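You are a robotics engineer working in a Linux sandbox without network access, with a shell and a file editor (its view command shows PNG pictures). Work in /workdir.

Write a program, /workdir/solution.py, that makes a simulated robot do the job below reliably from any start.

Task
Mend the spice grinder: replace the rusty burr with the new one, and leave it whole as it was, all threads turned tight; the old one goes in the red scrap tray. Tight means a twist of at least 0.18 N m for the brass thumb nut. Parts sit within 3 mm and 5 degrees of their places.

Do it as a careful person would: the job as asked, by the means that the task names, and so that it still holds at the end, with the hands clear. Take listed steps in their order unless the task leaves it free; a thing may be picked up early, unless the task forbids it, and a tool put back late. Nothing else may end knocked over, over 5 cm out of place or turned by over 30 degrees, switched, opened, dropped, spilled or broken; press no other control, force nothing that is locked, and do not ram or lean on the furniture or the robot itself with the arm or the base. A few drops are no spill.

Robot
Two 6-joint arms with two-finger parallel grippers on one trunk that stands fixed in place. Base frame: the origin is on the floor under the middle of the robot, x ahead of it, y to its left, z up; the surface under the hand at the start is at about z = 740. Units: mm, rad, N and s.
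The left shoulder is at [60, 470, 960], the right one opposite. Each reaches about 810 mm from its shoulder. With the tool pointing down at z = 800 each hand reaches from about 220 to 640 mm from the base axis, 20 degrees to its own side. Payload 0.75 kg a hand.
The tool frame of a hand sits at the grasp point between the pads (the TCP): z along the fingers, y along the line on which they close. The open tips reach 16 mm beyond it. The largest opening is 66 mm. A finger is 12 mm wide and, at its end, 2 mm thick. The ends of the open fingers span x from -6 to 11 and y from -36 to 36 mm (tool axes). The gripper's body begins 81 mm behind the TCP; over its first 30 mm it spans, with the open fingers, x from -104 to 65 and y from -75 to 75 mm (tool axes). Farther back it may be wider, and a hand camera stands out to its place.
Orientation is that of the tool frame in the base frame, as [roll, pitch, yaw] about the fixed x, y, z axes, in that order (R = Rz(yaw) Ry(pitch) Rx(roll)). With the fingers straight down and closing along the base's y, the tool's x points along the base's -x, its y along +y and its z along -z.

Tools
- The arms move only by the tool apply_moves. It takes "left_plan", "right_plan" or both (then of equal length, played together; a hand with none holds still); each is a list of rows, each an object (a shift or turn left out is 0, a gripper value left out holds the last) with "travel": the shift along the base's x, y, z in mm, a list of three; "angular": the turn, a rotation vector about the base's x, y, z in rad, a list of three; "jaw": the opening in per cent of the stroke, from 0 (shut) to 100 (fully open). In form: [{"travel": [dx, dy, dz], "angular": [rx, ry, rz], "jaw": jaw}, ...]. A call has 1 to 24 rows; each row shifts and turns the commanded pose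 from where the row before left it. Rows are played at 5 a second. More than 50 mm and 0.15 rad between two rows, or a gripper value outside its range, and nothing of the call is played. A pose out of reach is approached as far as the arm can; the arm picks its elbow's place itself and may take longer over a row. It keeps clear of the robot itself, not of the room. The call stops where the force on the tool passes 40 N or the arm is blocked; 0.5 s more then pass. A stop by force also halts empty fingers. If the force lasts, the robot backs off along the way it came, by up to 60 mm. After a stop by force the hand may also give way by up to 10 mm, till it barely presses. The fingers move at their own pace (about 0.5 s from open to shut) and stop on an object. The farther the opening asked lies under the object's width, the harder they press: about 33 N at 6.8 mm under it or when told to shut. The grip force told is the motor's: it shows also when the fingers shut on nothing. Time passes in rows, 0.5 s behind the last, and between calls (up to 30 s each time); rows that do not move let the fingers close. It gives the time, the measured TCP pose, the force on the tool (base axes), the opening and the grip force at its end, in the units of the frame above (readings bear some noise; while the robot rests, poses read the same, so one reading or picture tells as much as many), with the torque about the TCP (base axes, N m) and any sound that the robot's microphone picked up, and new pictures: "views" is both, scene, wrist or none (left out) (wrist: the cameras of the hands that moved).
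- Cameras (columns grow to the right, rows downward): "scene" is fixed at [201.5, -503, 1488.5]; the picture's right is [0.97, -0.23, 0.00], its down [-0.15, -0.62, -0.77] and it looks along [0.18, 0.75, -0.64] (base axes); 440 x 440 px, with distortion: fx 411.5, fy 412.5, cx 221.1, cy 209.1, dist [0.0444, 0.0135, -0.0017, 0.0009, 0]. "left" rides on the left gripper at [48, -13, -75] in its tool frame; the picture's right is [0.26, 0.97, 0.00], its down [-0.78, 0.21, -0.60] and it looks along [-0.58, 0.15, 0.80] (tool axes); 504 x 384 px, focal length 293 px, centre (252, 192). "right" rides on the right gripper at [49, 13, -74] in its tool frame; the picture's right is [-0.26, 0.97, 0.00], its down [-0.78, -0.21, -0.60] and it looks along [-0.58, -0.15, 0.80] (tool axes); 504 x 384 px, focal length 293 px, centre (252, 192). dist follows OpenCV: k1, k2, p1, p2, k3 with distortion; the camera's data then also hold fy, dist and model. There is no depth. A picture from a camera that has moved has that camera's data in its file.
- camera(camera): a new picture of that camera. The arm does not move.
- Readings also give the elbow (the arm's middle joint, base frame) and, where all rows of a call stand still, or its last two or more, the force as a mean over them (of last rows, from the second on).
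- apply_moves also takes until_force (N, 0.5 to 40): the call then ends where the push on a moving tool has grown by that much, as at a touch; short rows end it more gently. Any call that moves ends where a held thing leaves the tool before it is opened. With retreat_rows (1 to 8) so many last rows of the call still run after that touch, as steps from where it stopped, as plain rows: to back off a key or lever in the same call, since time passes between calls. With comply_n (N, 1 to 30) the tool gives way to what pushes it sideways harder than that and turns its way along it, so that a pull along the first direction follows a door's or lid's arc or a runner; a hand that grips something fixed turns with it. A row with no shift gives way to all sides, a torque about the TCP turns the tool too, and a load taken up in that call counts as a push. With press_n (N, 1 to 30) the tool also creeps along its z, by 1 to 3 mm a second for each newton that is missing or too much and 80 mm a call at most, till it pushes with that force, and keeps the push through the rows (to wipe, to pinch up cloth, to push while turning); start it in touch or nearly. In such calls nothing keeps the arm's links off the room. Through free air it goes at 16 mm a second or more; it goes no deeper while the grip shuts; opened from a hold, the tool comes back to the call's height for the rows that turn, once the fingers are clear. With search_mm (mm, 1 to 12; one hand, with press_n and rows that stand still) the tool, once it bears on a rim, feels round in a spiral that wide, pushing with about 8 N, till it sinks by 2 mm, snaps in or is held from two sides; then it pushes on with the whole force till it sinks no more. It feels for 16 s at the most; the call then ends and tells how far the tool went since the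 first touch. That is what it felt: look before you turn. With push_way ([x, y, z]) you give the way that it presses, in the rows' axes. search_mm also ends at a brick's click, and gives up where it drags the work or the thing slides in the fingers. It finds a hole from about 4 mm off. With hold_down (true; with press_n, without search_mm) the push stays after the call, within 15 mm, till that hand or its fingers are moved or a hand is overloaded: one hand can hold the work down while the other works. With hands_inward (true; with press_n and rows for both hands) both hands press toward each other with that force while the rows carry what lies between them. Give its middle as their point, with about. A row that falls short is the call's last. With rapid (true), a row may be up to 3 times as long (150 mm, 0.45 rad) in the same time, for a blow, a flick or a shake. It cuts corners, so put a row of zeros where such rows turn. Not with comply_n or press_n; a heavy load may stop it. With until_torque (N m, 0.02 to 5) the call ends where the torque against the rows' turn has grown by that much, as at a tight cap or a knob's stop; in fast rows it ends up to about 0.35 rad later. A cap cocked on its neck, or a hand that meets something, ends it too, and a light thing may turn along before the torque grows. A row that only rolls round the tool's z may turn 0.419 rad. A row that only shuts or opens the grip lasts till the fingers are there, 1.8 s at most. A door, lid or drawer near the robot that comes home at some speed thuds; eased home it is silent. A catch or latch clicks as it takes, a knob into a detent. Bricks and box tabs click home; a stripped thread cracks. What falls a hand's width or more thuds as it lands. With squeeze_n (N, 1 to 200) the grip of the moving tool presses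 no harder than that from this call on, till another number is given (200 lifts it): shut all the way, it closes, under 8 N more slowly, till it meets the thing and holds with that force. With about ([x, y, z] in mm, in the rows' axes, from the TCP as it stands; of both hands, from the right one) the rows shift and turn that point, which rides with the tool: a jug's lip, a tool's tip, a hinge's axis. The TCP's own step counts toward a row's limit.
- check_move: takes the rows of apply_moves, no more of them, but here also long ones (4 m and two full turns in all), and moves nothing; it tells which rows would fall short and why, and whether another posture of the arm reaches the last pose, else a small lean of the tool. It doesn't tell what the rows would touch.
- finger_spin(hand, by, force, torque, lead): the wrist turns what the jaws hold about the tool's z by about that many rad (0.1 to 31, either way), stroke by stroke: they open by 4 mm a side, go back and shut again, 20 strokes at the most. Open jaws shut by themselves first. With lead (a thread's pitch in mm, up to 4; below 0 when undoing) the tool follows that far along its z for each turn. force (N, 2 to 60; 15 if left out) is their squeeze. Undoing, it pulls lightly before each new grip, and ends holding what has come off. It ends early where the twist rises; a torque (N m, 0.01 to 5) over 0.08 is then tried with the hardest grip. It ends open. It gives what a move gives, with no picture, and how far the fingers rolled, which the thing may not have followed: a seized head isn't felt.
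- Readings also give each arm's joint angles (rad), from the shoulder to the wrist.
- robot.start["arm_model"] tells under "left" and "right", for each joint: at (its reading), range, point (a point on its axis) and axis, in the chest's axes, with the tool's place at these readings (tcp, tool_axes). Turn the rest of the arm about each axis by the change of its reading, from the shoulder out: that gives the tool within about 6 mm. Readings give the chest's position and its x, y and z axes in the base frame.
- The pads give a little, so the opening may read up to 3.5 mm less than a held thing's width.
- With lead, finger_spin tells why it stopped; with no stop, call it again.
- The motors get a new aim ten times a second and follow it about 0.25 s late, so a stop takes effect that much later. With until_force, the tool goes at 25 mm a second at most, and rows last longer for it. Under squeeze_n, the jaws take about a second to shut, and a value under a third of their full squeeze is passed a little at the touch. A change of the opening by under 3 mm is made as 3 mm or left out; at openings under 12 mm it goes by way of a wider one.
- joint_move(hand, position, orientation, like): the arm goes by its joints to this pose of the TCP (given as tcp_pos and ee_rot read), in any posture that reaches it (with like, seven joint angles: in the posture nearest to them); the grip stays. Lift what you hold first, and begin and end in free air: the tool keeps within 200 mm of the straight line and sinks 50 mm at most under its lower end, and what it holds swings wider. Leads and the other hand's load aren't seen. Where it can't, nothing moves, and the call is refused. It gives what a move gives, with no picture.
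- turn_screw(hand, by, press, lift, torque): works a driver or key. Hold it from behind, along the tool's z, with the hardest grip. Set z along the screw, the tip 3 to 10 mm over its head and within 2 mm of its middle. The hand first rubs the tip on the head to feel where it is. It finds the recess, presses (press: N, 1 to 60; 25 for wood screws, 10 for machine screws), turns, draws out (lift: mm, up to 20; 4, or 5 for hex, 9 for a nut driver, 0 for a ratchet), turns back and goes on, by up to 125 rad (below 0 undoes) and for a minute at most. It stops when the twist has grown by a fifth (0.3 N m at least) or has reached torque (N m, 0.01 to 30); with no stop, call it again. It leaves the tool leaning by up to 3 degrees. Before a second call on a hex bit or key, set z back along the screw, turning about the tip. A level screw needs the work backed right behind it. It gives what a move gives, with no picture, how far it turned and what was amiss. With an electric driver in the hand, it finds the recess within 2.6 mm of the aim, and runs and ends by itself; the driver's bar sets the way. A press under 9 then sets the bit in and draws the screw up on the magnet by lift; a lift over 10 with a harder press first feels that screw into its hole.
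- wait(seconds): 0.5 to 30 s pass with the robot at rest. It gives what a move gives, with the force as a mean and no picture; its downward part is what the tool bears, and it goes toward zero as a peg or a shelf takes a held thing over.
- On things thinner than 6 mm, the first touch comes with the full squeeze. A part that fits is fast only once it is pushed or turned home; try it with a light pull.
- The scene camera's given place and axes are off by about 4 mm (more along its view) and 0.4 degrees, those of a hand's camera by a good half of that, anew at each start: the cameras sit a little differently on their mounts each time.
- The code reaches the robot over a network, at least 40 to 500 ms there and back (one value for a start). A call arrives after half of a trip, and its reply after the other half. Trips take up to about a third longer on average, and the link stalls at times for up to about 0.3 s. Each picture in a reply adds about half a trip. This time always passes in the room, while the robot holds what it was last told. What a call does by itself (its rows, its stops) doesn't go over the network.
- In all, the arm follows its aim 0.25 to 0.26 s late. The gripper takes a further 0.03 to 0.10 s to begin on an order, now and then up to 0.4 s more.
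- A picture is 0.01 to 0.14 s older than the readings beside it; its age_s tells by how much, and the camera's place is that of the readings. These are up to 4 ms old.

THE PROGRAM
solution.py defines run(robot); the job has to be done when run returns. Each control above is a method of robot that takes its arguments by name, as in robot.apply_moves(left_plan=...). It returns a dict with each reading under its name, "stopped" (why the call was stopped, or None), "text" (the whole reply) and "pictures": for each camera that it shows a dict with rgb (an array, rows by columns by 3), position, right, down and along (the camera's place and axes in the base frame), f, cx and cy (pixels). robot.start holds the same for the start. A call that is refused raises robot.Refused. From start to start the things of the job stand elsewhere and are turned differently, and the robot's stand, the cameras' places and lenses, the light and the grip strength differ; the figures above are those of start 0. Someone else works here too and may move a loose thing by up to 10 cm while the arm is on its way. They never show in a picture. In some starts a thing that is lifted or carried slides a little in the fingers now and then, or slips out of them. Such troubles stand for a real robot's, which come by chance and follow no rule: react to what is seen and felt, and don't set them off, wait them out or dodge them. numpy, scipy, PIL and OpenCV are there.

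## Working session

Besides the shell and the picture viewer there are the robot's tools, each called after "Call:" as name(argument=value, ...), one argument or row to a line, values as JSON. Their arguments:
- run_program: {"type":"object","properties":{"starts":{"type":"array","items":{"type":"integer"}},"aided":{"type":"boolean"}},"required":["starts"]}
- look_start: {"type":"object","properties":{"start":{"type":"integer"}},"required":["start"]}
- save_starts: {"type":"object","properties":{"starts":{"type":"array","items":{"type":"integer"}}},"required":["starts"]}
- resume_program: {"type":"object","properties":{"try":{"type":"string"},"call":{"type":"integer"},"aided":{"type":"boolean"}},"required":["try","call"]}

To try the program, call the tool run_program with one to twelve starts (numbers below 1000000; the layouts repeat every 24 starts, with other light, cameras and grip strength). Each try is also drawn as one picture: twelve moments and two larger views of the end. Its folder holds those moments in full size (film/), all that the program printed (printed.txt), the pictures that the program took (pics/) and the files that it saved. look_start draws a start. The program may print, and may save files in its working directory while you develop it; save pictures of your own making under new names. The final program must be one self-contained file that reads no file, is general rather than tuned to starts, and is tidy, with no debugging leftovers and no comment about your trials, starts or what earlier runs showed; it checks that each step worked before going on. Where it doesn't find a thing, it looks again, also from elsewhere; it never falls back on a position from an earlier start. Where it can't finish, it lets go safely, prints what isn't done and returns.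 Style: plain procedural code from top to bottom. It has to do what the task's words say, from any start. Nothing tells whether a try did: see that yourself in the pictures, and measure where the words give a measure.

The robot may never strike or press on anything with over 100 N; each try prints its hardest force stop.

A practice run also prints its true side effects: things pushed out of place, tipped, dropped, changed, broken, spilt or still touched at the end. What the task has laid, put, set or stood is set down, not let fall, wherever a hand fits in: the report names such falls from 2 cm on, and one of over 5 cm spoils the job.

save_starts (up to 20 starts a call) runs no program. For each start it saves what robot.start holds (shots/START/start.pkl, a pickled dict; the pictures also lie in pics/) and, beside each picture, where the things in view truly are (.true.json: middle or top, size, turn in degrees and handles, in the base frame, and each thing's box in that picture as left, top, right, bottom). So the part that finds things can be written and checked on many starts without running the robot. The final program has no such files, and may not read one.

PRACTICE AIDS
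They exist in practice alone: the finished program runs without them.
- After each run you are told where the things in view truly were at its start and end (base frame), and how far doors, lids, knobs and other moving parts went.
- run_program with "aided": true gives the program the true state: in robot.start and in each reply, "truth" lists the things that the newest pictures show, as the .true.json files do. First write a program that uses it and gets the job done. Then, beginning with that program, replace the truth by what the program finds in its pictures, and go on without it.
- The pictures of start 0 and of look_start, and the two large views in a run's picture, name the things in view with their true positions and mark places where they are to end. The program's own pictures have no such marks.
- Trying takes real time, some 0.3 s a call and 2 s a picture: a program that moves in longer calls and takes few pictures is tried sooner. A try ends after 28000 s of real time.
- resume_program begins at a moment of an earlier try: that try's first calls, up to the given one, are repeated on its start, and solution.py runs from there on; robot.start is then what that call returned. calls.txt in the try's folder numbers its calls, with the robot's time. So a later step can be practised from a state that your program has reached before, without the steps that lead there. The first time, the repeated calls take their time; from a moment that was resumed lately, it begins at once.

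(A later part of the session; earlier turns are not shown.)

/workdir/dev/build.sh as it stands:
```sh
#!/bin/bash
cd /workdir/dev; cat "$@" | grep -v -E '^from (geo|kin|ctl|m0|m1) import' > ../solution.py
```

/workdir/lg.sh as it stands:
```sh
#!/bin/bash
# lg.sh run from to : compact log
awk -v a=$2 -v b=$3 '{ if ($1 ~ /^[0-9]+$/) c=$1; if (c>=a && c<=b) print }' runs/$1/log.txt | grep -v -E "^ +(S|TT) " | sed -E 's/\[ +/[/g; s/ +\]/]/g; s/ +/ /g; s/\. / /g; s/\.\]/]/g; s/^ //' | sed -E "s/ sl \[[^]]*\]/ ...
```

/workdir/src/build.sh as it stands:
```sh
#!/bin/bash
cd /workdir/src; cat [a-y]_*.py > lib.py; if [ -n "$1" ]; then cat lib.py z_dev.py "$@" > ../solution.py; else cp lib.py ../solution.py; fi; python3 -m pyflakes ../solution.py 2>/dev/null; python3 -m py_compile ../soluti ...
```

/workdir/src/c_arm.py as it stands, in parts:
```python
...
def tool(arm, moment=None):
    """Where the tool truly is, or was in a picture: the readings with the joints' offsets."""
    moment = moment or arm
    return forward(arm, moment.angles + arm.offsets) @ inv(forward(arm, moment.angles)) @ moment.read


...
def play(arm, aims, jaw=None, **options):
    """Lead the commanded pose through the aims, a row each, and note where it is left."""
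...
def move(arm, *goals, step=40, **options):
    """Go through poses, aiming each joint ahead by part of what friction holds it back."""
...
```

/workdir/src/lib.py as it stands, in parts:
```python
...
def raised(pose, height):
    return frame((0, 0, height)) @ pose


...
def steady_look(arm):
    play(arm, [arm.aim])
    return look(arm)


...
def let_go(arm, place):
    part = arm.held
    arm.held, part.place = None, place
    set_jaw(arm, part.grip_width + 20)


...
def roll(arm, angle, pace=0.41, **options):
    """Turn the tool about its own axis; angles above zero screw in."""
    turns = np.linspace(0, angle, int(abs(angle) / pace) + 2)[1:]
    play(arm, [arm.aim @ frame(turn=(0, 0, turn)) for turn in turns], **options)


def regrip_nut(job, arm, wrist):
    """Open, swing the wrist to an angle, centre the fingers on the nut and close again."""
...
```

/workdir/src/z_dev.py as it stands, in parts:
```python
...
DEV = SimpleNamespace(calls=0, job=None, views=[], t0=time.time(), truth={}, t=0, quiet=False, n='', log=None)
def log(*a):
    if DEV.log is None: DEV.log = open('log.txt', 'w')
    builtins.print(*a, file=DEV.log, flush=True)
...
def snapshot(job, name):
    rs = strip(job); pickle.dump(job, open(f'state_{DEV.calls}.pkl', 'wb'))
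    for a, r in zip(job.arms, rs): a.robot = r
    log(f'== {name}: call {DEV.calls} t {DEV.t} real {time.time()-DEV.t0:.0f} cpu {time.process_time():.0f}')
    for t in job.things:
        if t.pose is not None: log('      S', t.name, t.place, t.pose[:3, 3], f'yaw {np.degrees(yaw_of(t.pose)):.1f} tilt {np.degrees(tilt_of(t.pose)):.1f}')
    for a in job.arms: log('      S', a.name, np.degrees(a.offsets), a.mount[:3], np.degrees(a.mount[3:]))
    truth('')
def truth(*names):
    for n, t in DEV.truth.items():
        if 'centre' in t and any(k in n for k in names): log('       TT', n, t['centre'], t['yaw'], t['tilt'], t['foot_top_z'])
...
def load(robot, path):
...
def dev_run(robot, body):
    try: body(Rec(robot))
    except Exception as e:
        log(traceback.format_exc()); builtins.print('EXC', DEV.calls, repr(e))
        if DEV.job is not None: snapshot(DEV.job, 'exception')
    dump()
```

```bash
cd /workdir && ./lg.sh 019_start10 60 150 170
```

```text
60 101.2 l steady_look/circle_grinder [442.2 196.9 1010.4] q5 -2.34 w 66.0 F [-2.2 2.3 -0.9] M [3 -3 -2] 
fit 61 ['grinder'] share 0.60 moved [-0.5 -1.1 -2.3] [0.7 0.5 1]
fit 58 ['grinder'] share 0.62 moved [1.8 1.8 0.9] [-0.5 0.1 -0.1]
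fit 55 ['grinder'] share 0.59 moved [-1.6 -2.5 1.2] [-0.5 0.1 -0]
fit 52 ['grinder'] share 0.63 moved [-0.2 -1.9 -0] [0.1 -0.6 -0.2]
fit 49 ['grinder'] share 0.55 moved [0.7 0.4 -0.3] [0.1 -0 -0.2]
fit 46 ['grinder'] share 0.64 moved [0.3 -0.1 0.3] [-0.1 -0.3 -0.1]
fit 41 ['grinder'] share 0.63 moved [-0.9 1.3 0.4] [0 -1.2 -0.5]
fit 38 ['grinder'] share 0.61 moved [0.9 0.2 0.3] [-0.3 0.8 -0]
fit 35 ['grinder'] share 0.70 moved [-4.1 -5.6 0.7] [-0.6 0.4 -0.3]
fit 32 ['grinder'] share 0.56 moved [0.4 0.2 -0] [-0.6 0 0.2]
fit 29 ['grinder'] share 0.65 moved [0.6 1.3 -0.7] [0.1 0 -0.6]
63 123.1 l travel/inspect [318.5 152.7 968.4] q5 -0.08 w 66.0 F [0 -0.5 1.1] M [2 0 -3] 
64 123.9 l steady_look/inspect [318.5 152.6 967.9] q5 -0.08 w 66.0 F [0.7 0.5 0.1] M [4 1 -3] 
fit 65 ['new burr'] share 1.00 moved [0.2 -0.8 -0.1] [0 -0 1]
66 129.8 l travel/use [357.7 471.4 1127.8] q5 -0.07 w 66.0 F [-1.9 -0.6 -0.7] M [-3 -5 4] 
67 133.9 r travel/inspect [504.1 -132.8 886.6] q5 -0.00 w 66.0 F [-3.3 -2.5 -1] M [0 -3 -3] 
68 134.7 r steady_look/inspect [504.1 -132.7 886.4] q5 -0.00 w 66.0 F [-2.5 -2.3 -0.5] M [1 -5 -4] 
fit 69 ['scrap tray'] share 0.81 moved [-1.1 0.2 2.5] [0.1 -0 -0.3]
== bearings: call 69 t 134.7 real 112 cpu 27
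70 139.4 r travel/use [358.9 -469.2 1131.5] q5 0.01 w 66.0 F [2.4 -0.4 1.4] M [-1 -4 0] 
71 140.7 l set_jaw/reach_for [358.6 472 1128.6] q5 -0.07 w 52.0 F [-1.1 0.3 -0.1] M [-3 0 0] 
72 144.8 l travel/reach_for [417.6 191 988.2] q5 -0.30 w 52.0 F [1.9 -1.8 0.6] M [2 4 0] 
73 145.7 l steady_look/reach_for [417.1 191.4 987] q5 -0.30 w 52.0 F [1.3 -1.6 1.3] M [2 2 1] 
fit 74 ['grinder'] share 0.60 moved [0 0 0] [-0.1 -0.2 0.1]
75 147.2 l reach_for/deliver [418 192.9 968.3] q5 -0.30 w 52.0 F [1.5 -1.1 0.5] M [2 1 1] 
76 148.9 l reach_for/deliver [419.7 194.5 947.8] q5 -0.30 w 52.0 F [0.7 0.7 1.7] M [1 0 0] 
77 149.8 l steady_look/reach_for [419.6 194.6 947.6] q5 -0.30 w 52.0 F [-0.2 -0.1 0.5] M [-1 3 -1] 
fit 78 ['grinder'] share 0.52 moved [-0.5 0.2 0.4] [-0 -0.1 -0.1]
79 151.6 l nudge/settle [419.2 194.8 943.3] q5 -0.30 w 52.0 F [-0.8 -0.3 0.6] M [4 -1 -1] 
80 152.8 l nudge/settle [415.9 194.7 939.4] q5 -0.30 w 52.0 F [-2.7 1.4 0.2] M [-4 0 -1] 
81 154.0 l nudge/settle [416.6 193.4 940.6] q5 -0.30 w 52.0 F [-1.9 1.2 -0.9] M [-3 -1 0] 
82 155.2 l nudge/settle [419.4 191.9 941.4] q5 -0.30 w 52.0 F [1 -1 -0.6] M [4 1 0] 
83 156.5 l nudge/settle [418.5 192.6 941.5] q5 -0.30 w 52.0 F [1.3 -1.1 -1.1] M [-1 1 0] 
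84 158.3 l roll/regrip_nut [418.9 192.8 941.6] q5 -2.58 w 52.0 F [0.7 -1 -0.3] M [-3 -1 -4] 
85 159.1 l steady_look/regrip_nut [419.3 192.2 941.9] q5 -2.59 w 52.0 F [1.8 -0.4 0] M [5 -1 -4] 
fit 86 ['grinder'] share 0.54 moved [0.3 -0.3 0.1] [0.4 -0.1 0.2]
87 160.8 l set_jaw/close_on [418.5 193.1 941.8] q5 -2.60 w 27.0 F [2.8 -2.6 -1.1] M [28 7 1] 
88 164.1 l roll/unscrew [418.4 193 942.7] q5 2.59 w 27.0 F [1.6 -1.6 -1.1] M [2 -24 -8] rel [0 -0.2 185.3] [0.2 0 48]
89 165.3 l set_jaw/let_go [417.9 193.4 942.8] q5 2.60 w 46.0 F [-0.6 0.5 -0.7] M [-3 -2 0] 
90 168.5 l roll/regrip_nut [418 193 943.2] q5 -2.59 w 46.0 F [0.5 -0.1 0] M [-3 0 2] 
91 169.3 l steady_look/regrip_nut [418.1 193.1 943.2] q5 -2.59 w 46.0 F [1 -1.6 0] M [1 0 6] 
fit 92 ['grinder'] share 0.51 moved [-0.4 -0.5 0.1] [0.3 -0.2 0.1]
93 171.1 l set_jaw/close_on [418.3 193.3 943.4] q5 -2.59 w 25.8 F [0.9 -0.3 -0.3] M [-2 -8 1] 
94 174.3 l roll/unscrew [418.8 192.3 944.2] q5 2.59 w 25.2 F [2.4 -1.4 -0.8] M [8 -22 -6] rel [0.8 0.8 185.7] [0.2 -0.6 47.9]
95 175.5 l set_jaw/let_go [418.4 192.6 944.3] q5 2.60 w 46.2 F [0.8 0 0.2] M [-1 -1 0] 
96 178.7 l roll/regrip_nut [418.5 192.6 944.5] q5 -2.58 w 46.2 F [1.3 -0.9 1.2] M [-3 -1 -1] 
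97 179.6 l steady_look/regrip_nut [418.5 192.6 944.6] q5 -2.59 w 46.2 F [0.7 -0.6 -0.2] M [0 3 1] 
fit 98 ['grinder'] share 0.54 moved [-0.4 -0.9 0.2] [0.3 -0.1 -0.1]
99 181.8 l set_jaw/close_on [418.6 193.1 944.5] q5 -2.59 w 27.0 F [1.9 -1.6 0] M [22 3 0] 
100 185.0 l roll/unscrew [418.5 193 945.1] q5 2.59 w 27.0 F [0 -1.4 1] M [18 -18 -11] rel [-0.2 -0.1 186.3] [0.2 0 47.9]
101 186.2 l set_jaw/let_go [418.6 192.9 945.1] q5 2.60 w 46.0 F [1 -0.8 0.6] M [1 2 0] 
102 189.7 l roll/regrip_nut [418.4 193.1 945.2] q5 -2.59 w 46.0 F [-0.1 0.2 -0.3] M [1 3 1] 
103 190.5 l steady_look/regrip_nut [418.5 193 945.2] q5 -2.59 w 46.0 F [1 -1.2 0.3] M [3 1 1] 
fit 104 ['grinder'] share 0.52 moved [-0.2 -0.5 -0] [0.2 -0.2 -0.1]
105 192.8 l set_jaw/close_on [419.1 193.4 945.2] q5 -2.59 w 26.0 F [1.3 -1.3 0] M [3 5 0] 
106 196.0 l roll/unscrew [419 191.7 945.9] q5 2.59 w 25.2 F [0.8 -1.3 0.1] M [2 -17 -3] rel [0.7 0.7 187.4] [0.5 -0.2 47.7]
107 197.2 l set_jaw/let_go [418.7 192.2 945.9] q5 2.61 w 46.2 F [0.2 -0.2 0.1] M [0 2 -1] 
108 200.4 l roll/regrip_nut [418.5 192.4 946.3] q5 -2.59 w 46.2 F [-0.6 0.3 -0.5] M [1 -3 0] 
109 201.2 l steady_look/regrip_nut [418.5 192.5 946.3] q5 -2.60 w 46.2 F [-0.2 -0.1 0.5] M [-2 -2 4] 
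fit 110 ['grinder'] share 0.52 moved [-0.6 -0.5 0.3] [0.3 -0.2 -0.1]
111 203.0 l set_jaw/close_on [419 193.1 946.1] q5 -2.60 w 26.8 F [-0.6 -0.8 2.1] M [5 0 2] 
112 206.2 l roll/unscrew [418.4 192.7 946.6] q5 2.58 w 26.8 F [-0.2 0.1 2.2] M [20 -13 -6] rel [-0.5 -0.2 187.8] [0.3 0.1 47.7]
113 207.4 l set_jaw/let_go [419.3 191.9 946.6] q5 2.59 w 45.8 F [1.9 -0.4 0.6] M [-2 1 -1] 
114 210.6 l roll/regrip_nut [418.7 193.2 946.6] q5 -2.57 w 45.8 F [-0.5 1.4 -0.4] M [0 0 4] 
115 211.5 l steady_look/regrip_nut [419.4 192.9 946.6] q5 -2.58 w 45.8 F [1.1 0.2 0.8] M [0 2 2] 
fit 116 ['grinder'] share 0.52 moved [-0.3 -0.7 0.1] [0.3 -0.2 0]
117 213.7 l set_jaw/close_on [419.6 193.4 946.5] q5 -2.59 w 26.2 F [-0.3 0.6 -0.3] M [1 -2 4] 
118 216.9 l roll/unscrew [419.4 190.7 947.1] q5 2.60 w 25.2 F [2.8 -2.3 -0.8] M [8 -7 -3] rel [1 1 189.1] [0.5 -0 47.8]
119 218.3 l unscrew/deliver [419.1 190.7 947.4] q5 2.60 w 25.2 F [3.3 -2.7 -11.4] M [-14 -24 2] rel [1.1 0.5 189.4] [-0 0.1 48.2]
120 219.3 l unscrew/deliver [419.3 190.7 947.3] q5 2.60 w 25.2 F [4.1 -3.8 -4.8] M [2 -1 2] rel [1 0.7 189.3] [-0 0.1 48.2]
121 220.6 l set_jaw/let_go [418.9 191.1 947.3] q5 2.60 w 46.2 F [2.2 -1.5 0.3] M [-3 -1 2] 
122 223.8 l roll/regrip_nut [417.9 193.1 947.4] q5 -2.59 w 46.2 F [1.2 -0.7 -0.9] M [-4 -4 0] 
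123 224.6 l steady_look/regrip_nut [417.9 193.1 947.6] q5 -2.59 w 46.2 F [0.5 -1 0.1] M [-6 0 2] 
fit 124 ['grinder'] share 0.54 moved [-0.6 -0.7 -0] [0.3 -0.2 0.1]
125 226.8 l set_jaw/close_on [418 193.2 947.7] q5 -2.60 w 26.8 F [1.3 -0.3 0] M [20 -4 4] 
126 230.1 l roll/unscrew [418.4 193.2 948.6] q5 2.58 w 26.8 F [-1 -0.1 -0.5] M [12 -23 -8] rel [-0.3 0.2 190] [0.1 -0.2 47.4]
127 231.5 l unscrew/deliver [417.1 193.7 948.9] q5 2.59 w 26.8 F [2.5 -1.9 -14.5] M [-7 -18 -5] rel [-0.3 -1.3 190.3] [-0.1 -0.2 48.1]
128 232.5 l unscrew/deliver [418 193.2 948.9] q5 2.59 w 26.8 F [0.9 -1.5 -10.9] M [-11 -10 -2] rel [-0.1 -0.3 190.3] [-0.3 -0.2 48.1]
129 233.8 l set_jaw/let_go [418.6 193.1 950.4] q5 2.59 w 45.8 F [-0.8 0.5 -1.8] M [-2 -2 -1] 
130 237.0 l roll/regrip_nut [420.1 191.8 954] q5 -2.60 w 45.8 F [0.1 0 -0.8] M [5 -3 0] 
131 237.8 l steady_look/regrip_nut [420.1 191.7 954.1] q5 -2.60 w 45.8 F [1.5 -0.6 -0.9] M [5 -1 0] 
fit 132 ['grinder'] share 0.53 moved [-0.3 -0.8 0.2] [0.3 -0.2 -0.2]
133 239.5 l nudge/settle [420 191.8 951.8] q5 -2.60 w 45.8 F [1.3 -1.7 0.6] M [2 2 4] 
134 240.8 l nudge/settle [418.7 193.2 949.9] q5 -2.60 w 45.8 F [1.6 -1.7 -1] M [-3 -1 2] 
135 242.0 l set_jaw/close_on [418.5 193.1 948.9] q5 -2.60 w 26.8 F [2.2 -1.9 0.2] M [22 -3 2] 
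136 245.2 l roll/unscrew [418.7 193.4 949.2] q5 2.58 w 26.8 F [3.7 -1.2 2.2] M [4 -3 -4] rel [-0.7 0.1 190.1] [0 -0.4 47.5]
137 246.7 l unscrew/deliver [416.9 193.9 954.2] q5 2.59 w 26.5 F [-0.2 -0.1 -1.9] M [-3 -6 1] rel [-0.5 -2.1 195.1] [-0.8 -0.4 48.3]
138 247.5 l steady_look/sense_grip [416.8 194 954.5] q5 2.59 w 26.5 F [0 0 -2.1] M [-4 -5 -6] rel [-0.6 -2.2 195.4] [-0.9 -0.4 48.3]
T brass thumb nut [-0.7 -0.1 -0.1] yaw 144.8 tilt 1 vs 0.8
fit 139 ['thumb nut'] share 0.68 moved [-2.4 0.3 2.3] [-0.1 6.3 0.7]
== hold thumb nut: call 139 t 247.5 real 244 cpu 31
140 248.8 l draw_off/deliver [419.3 194.3 957.8] q5 2.60 w 26.5 F [0.3 0.9 -2] M [-4 -5 -1] rel [-1.9 0.3 198.7] [-0.2 -0.1 48.5]
141 250.0 l draw_off/deliver [418.8 193.8 970.6] q5 2.60 w 26.5 F [0.7 -0.9 -2.2] M [-3 -4 1] rel [-1.3 0.1 211.5] [0 -0.2 48.4]
142 250.8 l steady_look/sense_grip [418.9 193.7 971] q5 2.60 w 26.5 F [0.7 -0.6 -2.4] M [-1 -3 3] rel [-1.2 0.2 211.9] [0.1 -0.2 48.4]
T brass thumb nut [-0.9 -0.8 -0.6] yaw 145.6 tilt 0 vs 0.2
fit 143 ['thumb nut'] share 0.77 moved [-1.8 0.8 1.6] [-0.1 4.7 -0.1]
145 259.6 l travel/set_down [463.3 353.9 807.7] q5 -0.08 w 26.5 F [1.8 -0.7 0.2] M [0 1 0] 
146 260.4 l steady_look/sense_grip [463.4 354.1 807] q5 -0.08 w 26.5 F [0.5 0.9 0.8] M [0 4 -2] 
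T brass thumb nut [-0.6 -1 -0.7] yaw 144.7 tilt 0 vs 0.9
fit 147 ['thumb nut'] share 0.84 moved [1.1 -0 -0.8] [-0.9 -0.9 -0.1]
148 262.3 l set_down/deliver [456.5 357 771.6] q5 -0.07 w 26.5 F [-1.1 -0.8 0.3] M [5 -2 -1] 
149 263.5 l nudge/settle [456.8 356.7 769.2] q5 -0.07 w 26.5 F [-2 0.8 -0.9] M [-3 -4 -2] 
150 264.8 l nudge/settle [459 354.9 770.2] q5 -0.07 w 26.5 F [-2.4 0.5 0.2] M [2 1 -2] 
STOP 151 stopped in row 6 (left hand): the force on the tool changed by as much as was asked; the commanded pose now lies on the row's line, as far along as the tool got
```

```bash
cd /workdir/src && cat > x4.py <<'EOF'
def body(robot):
    job = load(robot, '/workdir/runs/019_start10/state_490.pkl'); DEV.calls = 492
    arm = job.main; nut = job.nut
    def tell(tag):
        steady_look(arm)
        log('   NUT', tag, DEV.truth['brass thumb nut'], DEV.truth['grinder crank']['tilt'], DEV.truth['spice grinder base']['yaw'])
    tell('begin')
    move(arm, raised(tool(arm), -2), step=2)
    roll(arm, arm.angles[5] + 2.6, until_torque=0.2); tell('first')
    hit = False
    for stroke in range(10):
        regrip_nut(job, arm, 2.6)
        roll(arm, 5.2, pace=0.41 if stroke < 5 else 0.1, until_torque=0.1 if stroke >= 5 else 0.2)
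        hit = arm.stopped
        tell(f'stroke {stroke}')
        if hit: break
        let_go(arm, 'grinder'); nut.pose = raised(nut.pose, -0.3)
    snapshot(job, 'seated')
    for k in range(24):
        if arm.angles[5] < -2.8: regrip_nut(job, arm, 1.0)
        roll(arm, 0.03); play(arm, [arm.aim] * 3)
        if k % 4 == 3: tell(f'tight {k}')
    snapshot(job, 'tight')
    for k in range(24):
        roll(arm, -0.04); play(arm, [arm.aim] * 3)
    tell('end')
def run(robot): dev_run(robot, body)
EOF
./build.sh x4.py
```

```text
(no output)
```

Call:
resume_program(
  try="019_start10",
  call=492,
  aided=true,
)

```text
start 10: the program ran to its end; ended at 949 s after 193 calls; force stops 0; side effects: sg nut is still touched; picture: runs/020_start10/film.png
truly, at the start (base frame, mm): spice grinder base middle [418.0, 193.0, 838.0], turned -111.0 degrees; new burr middle [399.0, 55.0, 758.0], turned -125.0 degrees; copper hopper middle [418.0, 193.0, 876.0], turned -111.0 degrees; grinder crank middle [402.0, 152.0, 933.0], turned -111.0 degrees; brass thumb nut middle [418.0, 193.0, 934.0], turned -111.0 degrees; rusty burr middle [418.0, 193.0, 858.0], turned -111.0 degrees; scrap top [520.0, -120.0, 744.0], turned -90.0 degrees; red scrap tray middle [520.0, -120.0, 755.0], turned -90.0 degrees
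truly, at the end (base frame, mm): spice grinder base middle [418.0, 193.0, 838.0], turned -111.0 degrees; new burr middle [417.0, 193.0, 858.0], turned -111.0 degrees; copper hopper middle [417.0, 193.0, 876.0], turned -111.0 degrees; grinder crank middle [402.0, 152.0, 933.0], turned -112.0 degrees; brass thumb nut middle [418.0, 193.0, 935.0], turned -75.0 degrees; rusty burr middle [522.0, -120.0, 762.0], turned -151.0 degrees; leaflet middle [766.0, 173.0, 873.0], turned -80.0 degrees; red scrap tray middle [520.0, -120.0, 755.0], turned -90.0 degrees
```

```bash
cd /workdir && grep -v -E "^ +(S|TT|T|fit) " runs/020_start10/log.txt | grep -v -E "steady_look|nudge|regrip_nut \[|let_go" | sed -E 's/\[ +/[/g; s/ +\]/]/g; s/ +/ /g; s/\. / /g; s/\.\]/]/g; s/^ //' | cut -c1-260 | awk 'NR<=48 || NR%2==0'
```

```text
NUT begin {'name': 'brass thumb nut', 'centre': [418.0, 193.0, 940.0], 'size': [26.0, 26.0, 21.0], 'yaw': -94.0, 'tilt': 0, 'foot_top_z': [930.0, 951.0]} 9 -111.0
495 718.3 l body/dev_run [417.5 194.1 947.3] q5 -0.31 w 25.2 F [0.3 0.6 4.9] M [3 16 3] sl [0 1 10 2 -6 -3] rel [-0.6 -0.7 189.7] [1.8 -0.4 -119.8]
496 720.1 l roll/body [419 193.5 946.7] q5 -2.60 w 25.2 F [4 -2.9 -1.1] M [13 6 5] sl [10 -22 44 -21 -44 -2] rel [-0.2 1.4 189.2] [0.6 -1.7 109.8]
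NUT first {'name': 'brass thumb nut', 'centre': [418.0, 193.0, 940.0], 'size': [26.0, 26.0, 21.0], 'yaw': 135.0, 'tilt': 0, 'foot_top_z': [930.0, 951.0]} 9 -111.0
504 729.7 l set_jaw/close_on [418.6 193.2 948.5] q5 2.61 w 27.0 F [-2.2 1.5 1.3] M [8 7 8] sl [-4 -29 47 5 -68 -5] 
505 732.9 l roll/body [418.2 193.4 947.3] q5 -2.59 w 27.0 F [-3.1 0.9 -0.2] M [-9 -1 7] sl [7 -22 32 -22 -51 -4] rel [-0.6 0.3 188] [0.3 -1 174.4]
NUT stroke 0 {'name': 'brass thumb nut', 'centre': [418.0, 193.0, 939.0], 'size': [26.0, 26.0, 21.0], 'yaw': -163.0, 'tilt': 0, 'foot_top_z': [929.0, 950.0]} 8 -111.0
512 741.0 l set_jaw/close_on [418.4 192.9 948.7] q5 2.61 w 25.2 F [-0.7 -0.1 0.1] M [7 1 -4] sl [-5 -25 43 5 -62 -1] 
513 744.2 l roll/body [418.8 193.3 947.4] q5 -2.60 w 25.2 F [-2.6 0.4 -0.2] M [1 -1 6] sl [9 -23 34 -24 -50 4] rel [-0.1 0.5 187.1] [-0.1 -1.5 174.3]
NUT stroke 1 {'name': 'brass thumb nut', 'centre': [418.0, 193.0, 938.0], 'size': [26.0, 26.0, 21.0], 'yaw': -93.0, 'tilt': 0, 'foot_top_z': [928.0, 949.0]} 7 -111.0
521 753.5 l set_jaw/close_on [418.2 193.3 945.9] q5 2.62 w 27.0 F [-1.7 2.5 0.9] M [10 6 -6] sl [-3 -25 43 8 -65 -7] 
522 756.7 l roll/body [418.1 193.4 944.7] q5 -2.59 w 27.0 F [-1.8 1 0] M [-7 -3 9] sl [9 -20 32 -20 -52 2] rel [-0.2 0.1 186.2] [-0.2 -1.3 174]
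NUT stroke 2 {'name': 'brass thumb nut', 'centre': [418.0, 193.0, 938.0], 'size': [26.0, 26.0, 21.0], 'yaw': -32.0, 'tilt': 0, 'foot_top_z': [927.0, 948.0]} 7 -111.0
529 764.8 l set_jaw/close_on [418.6 192.3 944.9] q5 2.62 w 25.8 F [-1.4 0.6 0.8] M [2 -5 -4] sl [-5 -26 41 9 -59 -10] 
530 768.0 l roll/body [419.8 193.3 944.1] q5 -2.58 w 25.2 F [-0.9 -0.1 0.5] M [-8 -1 8] sl [10 -24 36 -19 -50 -6] rel [-0.4 0.9 185.6] [-0.2 -1.3 174.5]
NUT stroke 3 {'name': 'brass thumb nut', 'centre': [418.0, 193.0, 937.0], 'size': [26.0, 26.0, 21.0], 'yaw': 42.0, 'tilt': 0, 'foot_top_z': [926.0, 947.0]} 6 -111.0
537 776.2 l set_jaw/close_on [418.5 193 945.5] q5 2.61 w 27.0 F [-2.1 0.8 -1] M [7 -3 4] sl [-3 -27 45 7 -66 -3] 
538 779.6 l roll/body [418.6 193.4 944.3] q5 -2.60 w 27.0 F [-1.2 0.8 -0.9] M [27 4 8] sl [9 -23 34 -18 -53 6] rel [-0.5 0.4 184.7] [-0.4 -1.1 173.9]
NUT stroke 4 {'name': 'brass thumb nut', 'centre': [418.0, 193.0, 936.0], 'size': [26.0, 26.0, 21.0], 'yaw': 103.0, 'tilt': 0, 'foot_top_z': [926.0, 947.0]} 4 -111.0
545 787.8 l set_jaw/close_on [418.7 192 944.5] q5 2.61 w 26.0 F [-0.3 1 0] M [6 -19 -6] sl [-5 -29 44 9 -61 -4] 
548 801.9 l roll/body [420.6 193.2 943.6] q5 -2.60 w 25.2 F [2 -1.6 0.9] M [24 4 6] sl [11 -24 34 -19 -44 8] rel [-0.2 1.3 183.8] [0.1 -1.4 174]
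NUT stroke 5 {'name': 'brass thumb nut', 'centre': [418.0, 193.0, 935.0], 'size': [26.0, 26.0, 21.0], 'yaw': 177.0, 'tilt': 0, 'foot_top_z': [925.0, 946.0]} 2 -111.0
560 816.1 l set_jaw/close_on [417.3 195.3 939.7] q5 2.60 w 27.0 F [0 0.8 -0.4] M [-6 19 0] sl [1 -37 40 6 -63 0] 
STOP 563 stopped in row 4 (left hand): the torque grew by the amount asked; the commanded pose is now the measured one
563 829.3 l roll/body [416.6 193 939.5] q5 -2.34 w 27.0 F [1.7 0.4 1.5] M [21 2 -16] sl [-1 0 1 1 1 -1] rel [-0.5 0.9 183.6] [0.7 -1.3 -170.9]
NUT stroke 6 {'name': 'brass thumb nut', 'centre': [418.0, 193.0, 934.0], 'size': [26.0, 26.0, 21.0], 'yaw': -109.0, 'tilt': 0, 'foot_top_z': [924.0, 945.0]} 0 -111.0
== seated: call 565 t 830.1 real 728 cpu 5
566 831.1 l roll/body [416.5 193.2 939.6] q5 -2.34 w 26.8 F [0.6 -0.8 -0.7] M [3 -1 35] sl [0 0 0 1 1 -35] rel [-0.7 0.7 183.7] [0.7 -1.3 -170.6]
567 832.3 l body/dev_run [416.5 193.2 939.6] q5 -2.34 w 26.8 F [-0.5 0.1 -0.4] M [-7 -1 24] sl [0 0 1 0 0 -31] rel [-0.7 0.7 183.7] [0.7 -1.4 -170.8]
568 833.2 l roll/body [416.6 193.2 939.6] q5 -2.37 w 26.8 F [0.4 -0.6 1.2] M [23 8 43] sl [1 -1 1 -1 0 -34] rel [-0.7 0.8 183.7] [0.6 -1.4 -172.3]
569 834.4 l body/dev_run [416.6 193.2 939.5] q5 -2.37 w 26.8 F [0.2 -0.4 1.2] M [32 11 33] sl [1 -1 1 -1 0 -30] rel [-0.6 0.8 183.6] [0.6 -1.4 -172.5]
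570 835.2 l roll/body [416.6 193.3 939.5] q5 -2.40 w 27.0 F [1.7 -0.2 0.2] M [16 9 46] sl [1 0 -1 -1 2 -34] rel [-0.7 0.9 183.6] [0.7 -1.4 -174]
571 836.4 l body/dev_run [416.6 193.3 939.5] q5 -2.40 w 27.0 F [1 -1.4 1.1] M [32 10 30] sl [1 0 0 -1 2 -28] rel [-0.6 0.9 183.6] [0.7 -1.4 -174.4]
572 837.2 l roll/body [416.7 193.3 939.5] q5 -2.43 w 27.0 F [-0.2 -0.3 0.7] M [17 6 42] sl [1 0 0 -2 1 -30] rel [-0.6 1 183.6] [0.7 -1.5 -175.9]
573 838.5 l body/dev_run [416.7 193.4 939.5] q5 -2.44 w 27.0 F [0.1 -1.8 0] M [29 7 28] sl [2 0 0 -2 1 -26] rel [-0.7 0.9 183.6] [0.7 -1.5 -176.1]
NUT tight 3 {'name': 'brass thumb nut', 'centre': [418.0, 193.0, 934.0], 'size': [26.0, 26.0, 21.0], 'yaw': -112.0, 'tilt': 0, 'foot_top_z': [924.0, 945.0]} 0 -111.0
576 840.3 l roll/body [416.9 193.4 939.5] q5 -2.46 w 27.0 F [0.2 -0.4 1.5] M [21 14 40] sl [1 0 0 -1 2 -37] rel [-0.7 1.2 183.6] [0.7 -1.5 -177.2]
577 841.5 l body/dev_run [416.9 193.4 939.5] q5 -2.46 w 27.0 F [-0.5 -1.9 2.6] M [32 13 24] sl [2 1 -1 -3 4 -33] rel [-0.7 1.2 183.6] [0.8 -1.6 -177.4]
578 842.4 l roll/body [416.6 193.5 939.5] q5 -2.49 w 27.0 F [0.8 -0.3 -0.4] M [16 6 36] sl [3 0 0 -4 1 -34] rel [-0.6 0.8 183.6] [0.6 -1.7 -179]
579 843.6 l body/dev_run [416.7 193.5 939.5] q5 -2.50 w 27.0 F [0.8 -0.9 3.3] M [30 11 26] sl [2 1 -1 -3 2 -26] rel [-0.6 1 183.6] [0.7 -1.6 -179.5]
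580 844.5 l roll/body [416.7 193.5 939.5] q5 -2.52 w 27.2 F [-0.1 -0.8 0.8] M [20 6 32] sl [2 1 -2 -3 3 -26] rel [-0.6 1.1 183.6] [0.8 -1.6 178.7]
581 845.7 l body/dev_run [416.7 193.5 939.5] q5 -2.53 w 27.2 F [0.6 -1.1 0.6] M [32 10 25] sl [2 1 -2 -3 3 -23] rel [-0.6 1.1 183.6] [0.8 -1.6 178.6]
582 846.5 l roll/body [416.4 193.6 939.5] q5 -2.55 w 27.2 F [0.3 -0.9 0.1] M [17 5 31] sl [3 1 -1 -4 1 -33] rel [-0.5 0.7 183.6] [0.6 -1.6 177.5]
583 847.7 l body/dev_run [416.5 193.6 939.5] q5 -2.56 w 27.2 F [0.5 -0.7 1.3] M [36 11 30] sl [3 0 0 -4 0 -26] rel [-0.5 0.8 183.6] [0.6 -1.7 177.1]
NUT tight 7 {'name': 'brass thumb nut', 'centre': [418.0, 193.0, 934.0], 'size': [26.0, 26.0, 21.0], 'yaw': -113.0, 'tilt': 0, 'foot_top_z': [924.0, 945.0]} 0 -111.0
586 849.7 l roll/body [416.5 193.6 939.5] q5 -2.58 w 27.2 F [0.3 0.1 0.8] M [20 7 32] sl [2 1 -1 -3 1 -32] rel [-0.4 0.8 183.6] [0.7 -1.6 175.7]
587 850.9 l body/dev_run [416.5 193.6 939.5] q5 -2.58 w 27.2 F [-0.5 -0.9 0.1] M [34 7 27] sl [3 0 0 -4 0 -28] rel [-0.4 0.8 183.6] [0.6 -1.7 175.5]
588 851.7 l roll/body [416.5 193.7 939.5] q5 -2.62 w 27.2 F [-0.5 0.3 -0.1] M [20 5 28] sl [2 1 -2 -3 2 -22] rel [-0.4 0.8 183.6] [0.7 -1.6 173.4]
590 853.8 l roll/body [416.5 193.7 939.5] q5 -2.65 w 27.2 F [-0.8 0.8 0.5] M [18 6 25] sl [3 1 -1 -3 1 -25] rel [-0.4 0.9 183.6] [0.7 -1.7 171.9]
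592 855.8 l roll/body [416.4 193.5 939.4] q5 -2.68 w 27.0 F [-1.1 0.7 0] M [18 8 22] sl [5 0 -1 -10 0 -22] rel [-0 0.8 183.5] [0.6 -2 170.2]
NUT tight 11 {'name': 'brass thumb nut', 'centre': [418.0, 193.0, 934.0], 'size': [26.0, 26.0, 21.0], 'yaw': -113.0, 'tilt': 0, 'foot_top_z': [924.0, 945.0]} 0 -111.0
597 860.1 l body/dev_run [416.3 193.6 939.4] q5 -2.72 w 27.0 F [-0.9 -0.1 0.8] M [12 6 15] sl [5 0 0 -10 -1 -16] rel [0 0.7 183.5] [0.5 -2 168.1]
599 862.1 l body/dev_run [416.4 193.7 939.4] q5 -2.75 w 27.0 F [-1.1 0.9 1.4] M [13 4 10] sl [5 0 0 -10 -1 -16] rel [-0 0.8 183.5] [0.5 -2 166.4]
601 864.2 l body/dev_run [416.5 193.7 939.4] q5 -2.77 w 26.8 F [-0.6 0.1 -0.2] M [12 3 7] sl [5 -1 1 -10 -2 -18] rel [0 0.9 183.5] [0.5 -2 164.8]
603 866.2 l body/dev_run [416.5 193.7 939.4] q5 -2.80 w 26.5 F [-1 0.2 0.4] M [6 -1 9] sl [5 -1 1 -10 -2 -21] rel [0.1 0.9 183.5] [0.5 -2 163.3]
615 880.1 l set_jaw/close_on [417.4 193 942.1] q5 1.01 w 25.2 F [-0.4 1.3 -1.8] M [-14 -13 2] sl [4 -38 42 -1 -63 -20] 
617 882.1 l body/dev_run [417.4 192.9 942.1] q5 0.98 w 25.0 F [-0.2 1.5 0.5] M [2 -2 18] sl [5 -39 44 -3 -65 -24] rel [0.3 0.2 183] [-0.1 -0.1 109.7]
619 884.2 l body/dev_run [417.5 192.9 942.1] q5 0.96 w 25.0 F [-0.5 -0.1 0.5] M [1 4 25] sl [5 -39 44 -3 -65 -28] rel [0.3 0.3 183] [-0.1 -0.1 108.2]
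621 886.2 l body/dev_run [417.5 192.9 942.1] q5 0.93 w 25.2 F [-0.1 0.4 -0.5] M [8 7 35] sl [4 -39 44 -1 -65 -34] rel [0.3 0.3 183] [-0.1 -0 106.7]
623 888.3 l body/dev_run [417.3 192.8 942.2] q5 0.90 w 25.2 F [-0.7 -0.7 0.6] M [14 5 36] sl [4 -38 42 -2 -63 -30] rel [0.5 0.2 183.1] [-0 -0.1 104.8]
626 890.1 l roll/body [417.2 192.7 942.1] q5 0.88 w 25.2 F [-0.6 -0.1 0.3] M [-1 0 51] sl [4 -38 42 -2 -63 -41] rel [0.6 0.1 183] [-0 -0.1 103.7]
628 892.1 l roll/body [417.1 192.7 942.1] q5 0.85 w 25.5 F [-2.5 0.7 -0.4] M [-3 1 54] sl [4 -38 42 -2 -63 -39] rel [0.6 0 183] [-0 -0.1 101.9]
630 894.3 l roll/body [416.9 192.6 942.1] q5 0.82 w 25.5 F [-2.5 0.8 -0.5] M [-3 -3 46] sl [3 -37 42 -2 -63 -39] rel [0.8 -0.1 183] [-0 -0.1 100.1]
632 896.3 l roll/body [416.6 192.6 942.1] q5 0.79 w 25.8 F [-2.4 2.2 0.2] M [-6 1 51] sl [3 -38 42 -2 -65 -38] rel [0.9 -0.4 183] [-0.1 -0.1 98.4]
NUT tight 23 {'name': 'brass thumb nut', 'centre': [418.0, 193.0, 934.0], 'size': [26.0, 26.0, 21.0], 'yaw': -116.0, 'tilt': 0, 'foot_top_z': [924.0, 945.0]} 0 -111.0
636 899.4 l roll/body [416.5 192.5 942.1] q5 0.80 w 25.5 F [-2.2 2.3 -0.8] M [-6 1 -8] sl [2 -38 42 0 -66 -10] rel [1.1 -0.5 183] [-0.1 0 98.9]
638 901.4 l roll/body [416.1 192.3 942.2] q5 0.83 w 25.2 F [-0.4 2.8 -0.1] M [0 -4 -13] sl [0 -37 42 3 -66 -6] rel [1.3 -0.7 183.1] [-0.1 0.2 100.8]
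640 903.5 l roll/body [416.2 192.3 942.3] q5 0.87 w 25.2 F [0.2 0.6 -0.4] M [-3 -1 -12] sl [0 -38 44 1 -68 -2] rel [1.2 -0.7 183.2] [-0.2 0.1 102.9]
642 905.5 l roll/body [416.2 192.3 942.3] q5 0.91 w 25.2 F [-0.8 1.8 0.7] M [-4 -4 -26] sl [0 -38 43 2 -67 1] rel [1.2 -0.7 183.2] [-0.1 0.1 105.1]
644 907.6 l roll/body [416.1 192.3 942.4] q5 0.95 w 25.2 F [-1 0.9 -1] M [-4 -5 -34] sl [0 -39 45 3 -70 0] rel [1.3 -0.8 183.3] [-0.2 0.2 107.4]
646 909.6 l roll/body [416.2 192.3 942.4] q5 0.99 w 25.2 F [-1 1.7 0.1] M [-6 0 -42] sl [0 -39 45 3 -70 3] rel [1.2 -0.7 183.3] [-0.3 0.2 109.5]
648 911.6 l roll/body [415.9 192.2 942.4] q5 1.02 w 25.2 F [-0.8 0.4 -0.6] M [1 0 -50] sl [-1 -38 44 2 -69 5] rel [1.4 -1 183.3] [-0.2 0.2 111.7]
650 913.7 l roll/body [415.9 192.1 942.4] q5 1.06 w 25.2 F [-0.3 1.6 -0.1] M [18 14 -42] sl [-1 -38 44 2 -69 8] rel [1.5 -1 183.3] [-0.2 0.1 113.8]
652 915.7 l roll/body [416 192 942.4] q5 1.10 w 25.2 F [-0.5 1.6 1.2] M [20 19 -40] sl [0 -38 43 1 -68 4] rel [1.6 -0.8 183.3] [-0.2 0.1 116.4]
654 917.8 l roll/body [415.9 191.9 942.4] q5 1.15 w 25.2 F [-1.2 0.8 -0.1] M [4 4 -37] sl [-1 -38 43 1 -67 2] rel [1.7 -0.9 183.3] [-0.2 0.1 118.7]
656 919.8 l roll/body [416.1 191.8 942.4] q5 1.19 w 25.2 F [0.4 1.3 0.7] M [22 26 -31] sl [0 -37 42 1 -65 4] rel [1.7 -0.7 183.3] [-0.1 0 120.9]
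658 921.9 l roll/body [416 191.8 942.5] q5 1.22 w 25.2 F [-0.7 2.1 0] M [10 -7 -29] sl [1 -36 41 -4 -64 8] rel [1.8 -0.7 183.4] [-0.1 -0.2 123.2]
660 923.9 l roll/body [416.4 191.6 942.6] q5 1.27 w 25.2 F [0.1 0.8 -0.1] M [4 2 -24] sl [1 -37 43 -3 -64 0] rel [1.9 -0.4 183.5] [-0.1 -0.2 125.9]
662 926.0 l roll/body [416.4 191.5 942.6] q5 1.31 w 25.2 F [-1 1.4 -0.6] M [11 1 -23] sl [1 -37 43 -4 -65 4] rel [2 -0.4 183.5] [-0.1 -0.2 127.9]
664 928.0 l roll/body [416.5 191.4 942.6] q5 1.35 w 25.2 F [-1.3 0.8 0.8] M [10 2 -22] sl [1 -37 43 -2 -64 -1] rel [2 -0.2 183.5] [-0 -0.2 130.5]
666 930.2 l roll/body [416.5 191.3 942.6] q5 1.39 w 25.2 F [0.1 1 0.7] M [5 -1 -13] sl [1 -39 45 -4 -66 -1] rel [2.1 -0.2 183.5] [-0.1 -0.3 132.9]
668 932.5 l roll/body [416.6 191.3 942.5] q5 1.43 w 25.2 F [0.1 -0.1 -0.8] M [7 4 -16] sl [2 -37 42 -4 -61 -3] rel [2.1 -0.1 183.4] [0 -0.3 135.3]
670 934.5 l roll/body [416.6 191.2 942.6] q5 1.47 w 25.2 F [0.5 -0.5 0.2] M [10 1 -11] sl [2 -38 43 -6 -63 3] rel [2.2 -0.1 183.5] [-0 -0.4 137.3]
672 936.6 l roll/body [416.8 191.1 942.6] q5 1.51 w 25.2 F [2.2 -1.5 1] M [20 20 -8] sl [2 -38 44 -6 -63 -2] rel [2.2 0.1 183.5] [-0 -0.4 139.8]
674 938.7 l roll/body [416.7 191.1 942.6] q5 1.55 w 25.2 F [0.7 -0.6 -0.1] M [11 20 -8] sl [2 -37 43 -6 -62 -2] rel [2.2 0.1 183.5] [0 -0.4 142.1]
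676 940.7 l roll/body [416.8 191.1 942.6] q5 1.58 w 25.2 F [1.3 -1.2 0.3] M [3 -13 -6] sl [5 -37 43 -13 -62 6] rel [2.3 0.1 183.5] [-0.1 -0.8 144.3]
678 942.8 l roll/body [416.9 191.2 942.6] q5 1.63 w 25.2 F [0 0 0] M [3 -12 -2] sl [5 -36 42 -12 -59 3] rel [2.2 0.2 183.5] [0 -0.8 146.7]
680 944.8 l roll/body [417 191.1 942.6] q5 1.67 w 25.2 F [0 1.8 0.6] M [9 -6 -9] sl [5 -36 42 -13 -59 3] rel [2.2 0.3 183.5] [0 -0.9 149]
682 946.9 l roll/body [417.1 191.1 942.6] q5 1.71 w 25.2 F [0 -0.5 1.2] M [6 -16 -4] sl [5 -36 40 -12 -57 3] rel [2.2 0.4 183.5] [0.1 -0.9 151.3]
NUT end {'name': 'brass thumb nut', 'centre': [418.0, 193.0, 935.0], 'size': [26.0, 26.0, 21.0], 'yaw': -75.0, 'tilt': 0, 'foot_top_z': [924.0, 945.0]} 0 -111.0
```

```bash
cd /workdir && f(){ awk -v a=$2 -v b=$3 '$1 ~ /^[0-9]+$/ && $1>=a && $1<=b' runs/$1/log.txt | sed -E 's/\[ +/[/g; s/ +\]/]/g; s/ +/ /g; s/\. / /g; s/\.\]/]/g; s/^ //' | cut -c1-150; }; f 019_start10 83 90; f 019_start10 470 471; f 019_start10 485 492; echo; f 020_start10 493 506; f 020_start10 603 615
```

```text
83 156.5 l nudge/settle [418.5 192.6 941.5] q5 -0.30 w 52.0 F [1.3 -1.1 -1.1] M [-1 1 0] sl [-4 -26 -9 1 2 -3] 
84 158.3 l roll/regrip_nut [418.9 192.8 941.6] q5 -2.58 w 52.0 F [0.7 -1 -0.3] M [-3 -1 -4] sl [-4 -25 -10 3 5 -19] 
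85 159.1 l steady_look/regrip_nut [419.3 192.2 941.9] q5 -2.59 w 52.0 F [1.8 -0.4 0] M [5 -1 -4] sl [-3 -26 -7 1 4 -7] 
87 160.8 l set_jaw/close_on [418.5 193.1 941.8] q5 -2.60 w 27.0 F [2.8 -2.6 -1.1] M [28 7 1] sl [-3 -25 -10 2 3 -7] 
88 164.1 l roll/unscrew [418.4 193 942.7] q5 2.59 w 27.0 F [1.6 -1.6 -1.1] M [2 -24 -8] sl [-3 -24 -8 2 0 10] rel [0 -0.2 185.3] [0.2 0 48]
89 165.3 l set_jaw/let_go [417.9 193.4 942.8] q5 2.60 w 46.0 F [-0.6 0.5 -0.7] M [-3 -2 0] sl [-3 -23 -9 1 -1 0] 
90 168.5 l roll/regrip_nut [418 193 943.2] q5 -2.59 w 46.0 F [0.5 -0.1 0] M [-3 0 2] sl [-3 -23 -8 -1 -1 -11] 
470 687.4 l slide_on/deliver [417.7 194.9 968.7] q5 -0.33 w 25.2 F [-0.5 -0.5 0] M [1 7 -2] sl [25 8 11 -7 -4 2] rel [-1.3 -1.2 211.2] [-0.5 -0.2 -120
471 688.6 l nudge/settle [418.2 194 967.9] q5 -0.32 w 25.2 F [-0.3 0 -0.8] M [-2 6 -1] sl [28 8 9 -12 -1 9] rel [-0.7 -0.4 210.4] [-0.1 -0.3 -120.2]
485 703.3 l nudge/settle [418.1 194.3 958.5] q5 -0.31 w 25.2 F [0.2 0.1 -1.6] M [-4 -1 -2] sl [25 -14 2 -3 -5 -1] rel [-1.2 -0.9 200.9] [-0.2 0.2 -119
486 704.5 l nudge/settle [418.8 193.1 959.3] q5 -0.31 w 25.2 F [1.1 0.1 -1.8] M [1 -4 -2] sl [26 -15 -1 -1 -3 -4] rel [-0.3 0.2 201.7] [0.2 0.1 -119.8
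487 706.5 l lower/slide_on [418.1 190.9 953.6] q5 -0.31 w 25.2 F [0.3 -0.1 -1.3] M [-6 -1 -2] sl [26 -15 0 0 -3 -4] rel [2.2 0.6 196] [0.8 -0.6 -119.8
488 707.3 l steady_look/slide_on [416 192.5 953.3] q5 -0.31 w 25.2 F [-1.4 1.3 -0.9] M [-4 -5 5] sl [25 -16 0 1 -16 -3] rel [1.4 -2.1 195.7] [0 -0.3 -
490 715.2 l slide_on/deliver [417.3 194.1 947.3] q5 -0.31 w 25.2 F [-1.6 -0.1 3.2] M [1 2 -1] sl [0 -1 1 1 -1 0] rel [-0.6 -0.9 189.7] [1.7 -0.4 -120]
491 716.0 l steady_look/deliver [417.3 194.1 947.3] q5 -0.31 w 25.2 F [-0.7 -0.1 2.2] M [4 1 2] sl [0 -1 1 1 -1 0] rel [-0.6 -0.9 189.7] [1.7 -0.4 -12

493 717.1 l steady_look/tell [417.5 194 947.3] q5 -0.31 w 25.2 F [0.3 0.5 1.3] M [5 4 1] sl [0 -1 2 1 -1 -1] rel [-0.5 -0.8 189.7] [1.7 -0.4 -120]
495 718.3 l body/dev_run [417.5 194.1 947.3] q5 -0.31 w 25.2 F [0.3 0.6 4.9] M [3 16 3] sl [0 1 10 2 -6 -3] rel [-0.6 -0.7 189.7] [1.8 -0.4 -119.8]
496 720.1 l roll/body [419 193.5 946.7] q5 -2.60 w 25.2 F [4 -2.9 -1.1] M [13 6 5] sl [10 -22 44 -21 -44 -2] rel [-0.2 1.4 189.2] [0.6 -1.7 109.8]
497 720.9 l steady_look/tell [419 193.4 946.7] q5 -2.60 w 25.2 F [3.6 -2.5 1.1] M [6 4 9] sl [10 -22 43 -20 -42 3] rel [-0.1 1.5 189.2] [0.7 -1.6 109.
499 722.6 l set_jaw/let_go [417.4 195.5 946.4] q5 -2.61 w 46.2 F [-0.6 1.3 0.5] M [-1 -2 4] sl [10 -22 42 -17 -53 8] 
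500 725.8 l roll/regrip_nut [413.6 195 944.7] q5 2.60 w 46.2 F [-1.9 1.4 -0.1] M [5 -3 -2] sl [-6 -24 41 6 -64 4] 
501 726.6 l steady_look/regrip_nut [413.5 194.6 944.7] q5 2.61 w 46.2 F [-2.4 1.5 -1] M [0 4 -3] sl [-5 -24 41 3 -63 0] 
503 728.5 l nudge/settle [417.5 193.2 948.6] q5 2.61 w 46.2 F [-2.5 2.4 -0.2] M [2 0 0] sl [-6 -28 46 5 -72 -4] 
504 729.7 l set_jaw/close_on [418.6 193.2 948.5] q5 2.61 w 27.0 F [-2.2 1.5 1.3] M [8 7 8] sl [-4 -29 47 5 -68 -5] 
505 732.9 l roll/body [418.2 193.4 947.3] q5 -2.59 w 27.0 F [-3.1 0.9 -0.2] M [-9 -1 7] sl [7 -22 32 -22 -51 -4] rel [-0.6 0.3 188] [0.3 -1 174.4]
506 733.7 l steady_look/tell [418.2 193.3 947.3] q5 -2.59 w 27.0 F [-2.5 1.2 -0.2] M [-9 -4 4] sl [6 -23 34 -20 -53 1] rel [-0.5 0.3 188] [0.2 -0.9 17
603 866.2 l body/dev_run [416.5 193.7 939.4] q5 -2.80 w 26.5 F [-1 0.2 0.4] M [6 -1 9] sl [5 -1 1 -10 -2 -21] rel [0.1 0.9 183.5] [0.5 -2 163.3]
604 867.1 l steady_look/tell [416.5 193.7 939.4] q5 -2.80 w 26.5 F [-0.5 0.6 -0.9] M [8 0 3] sl [5 -1 1 -10 -3 -19] rel [0.1 0.9 183.5] [0.5 -2 163.2]
606 868.5 l set_jaw/let_go [416.7 193.6 939.5] q5 -2.81 w 45.5 F [0.3 0.8 0.1] M [-2 1 3] sl [5 -1 1 -9 -1 -17] 
607 871.3 l roll/regrip_nut [414.1 192 940.2] q5 0.99 w 45.5 F [-0.6 1.4 -0.2] M [5 2 0] sl [-5 -27 45 -1 -65 -11] 
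608 872.1 l steady_look/regrip_nut [414.6 191.7 940.2] q5 0.99 w 45.5 F [-0.4 -0.1 -0.1] M [5 2 -4] sl [-4 -27 44 -1 -61 -11] 
610 873.9 l nudge/settle [418.2 192.8 938.8] q5 1.00 w 45.5 F [1.8 -1 0] M [2 7 -4] sl [0 -42 57 -5 -67 -11] 
611 875.1 l nudge/settle [418.3 193.9 938.8] q5 1.00 w 45.5 F [2.8 -2.8 -0.1] M [-2 2 -1] sl [4 -48 58 -10 -66 -10] 
612 876.4 l nudge/settle [418.6 195.6 940.8] q5 1.01 w 45.5 F [2.1 -2.3 0.2] M [0 3 -3] sl [5 -45 52 -3 -61 -15] 
613 877.6 l nudge/settle [416.3 195.5 941.2] q5 1.01 w 45.5 F [0 0.5 -0.6] M [-1 -3 2] sl [6 -44 45 0 -68 -19] 
614 878.9 l nudge/settle [417.3 194.1 941.8] q5 1.01 w 45.5 F [-0.8 1 -0.6] M [1 3 -2] sl [6 -38 42 0 -67 -21] 
615 880.1 l set_jaw/close_on [417.4 193 942.1] q5 1.01 w 25.2 F [-0.4 1.3 -1.8] M [-14 -13 2] sl [4 -38 42 -1 -63 -20] 
```

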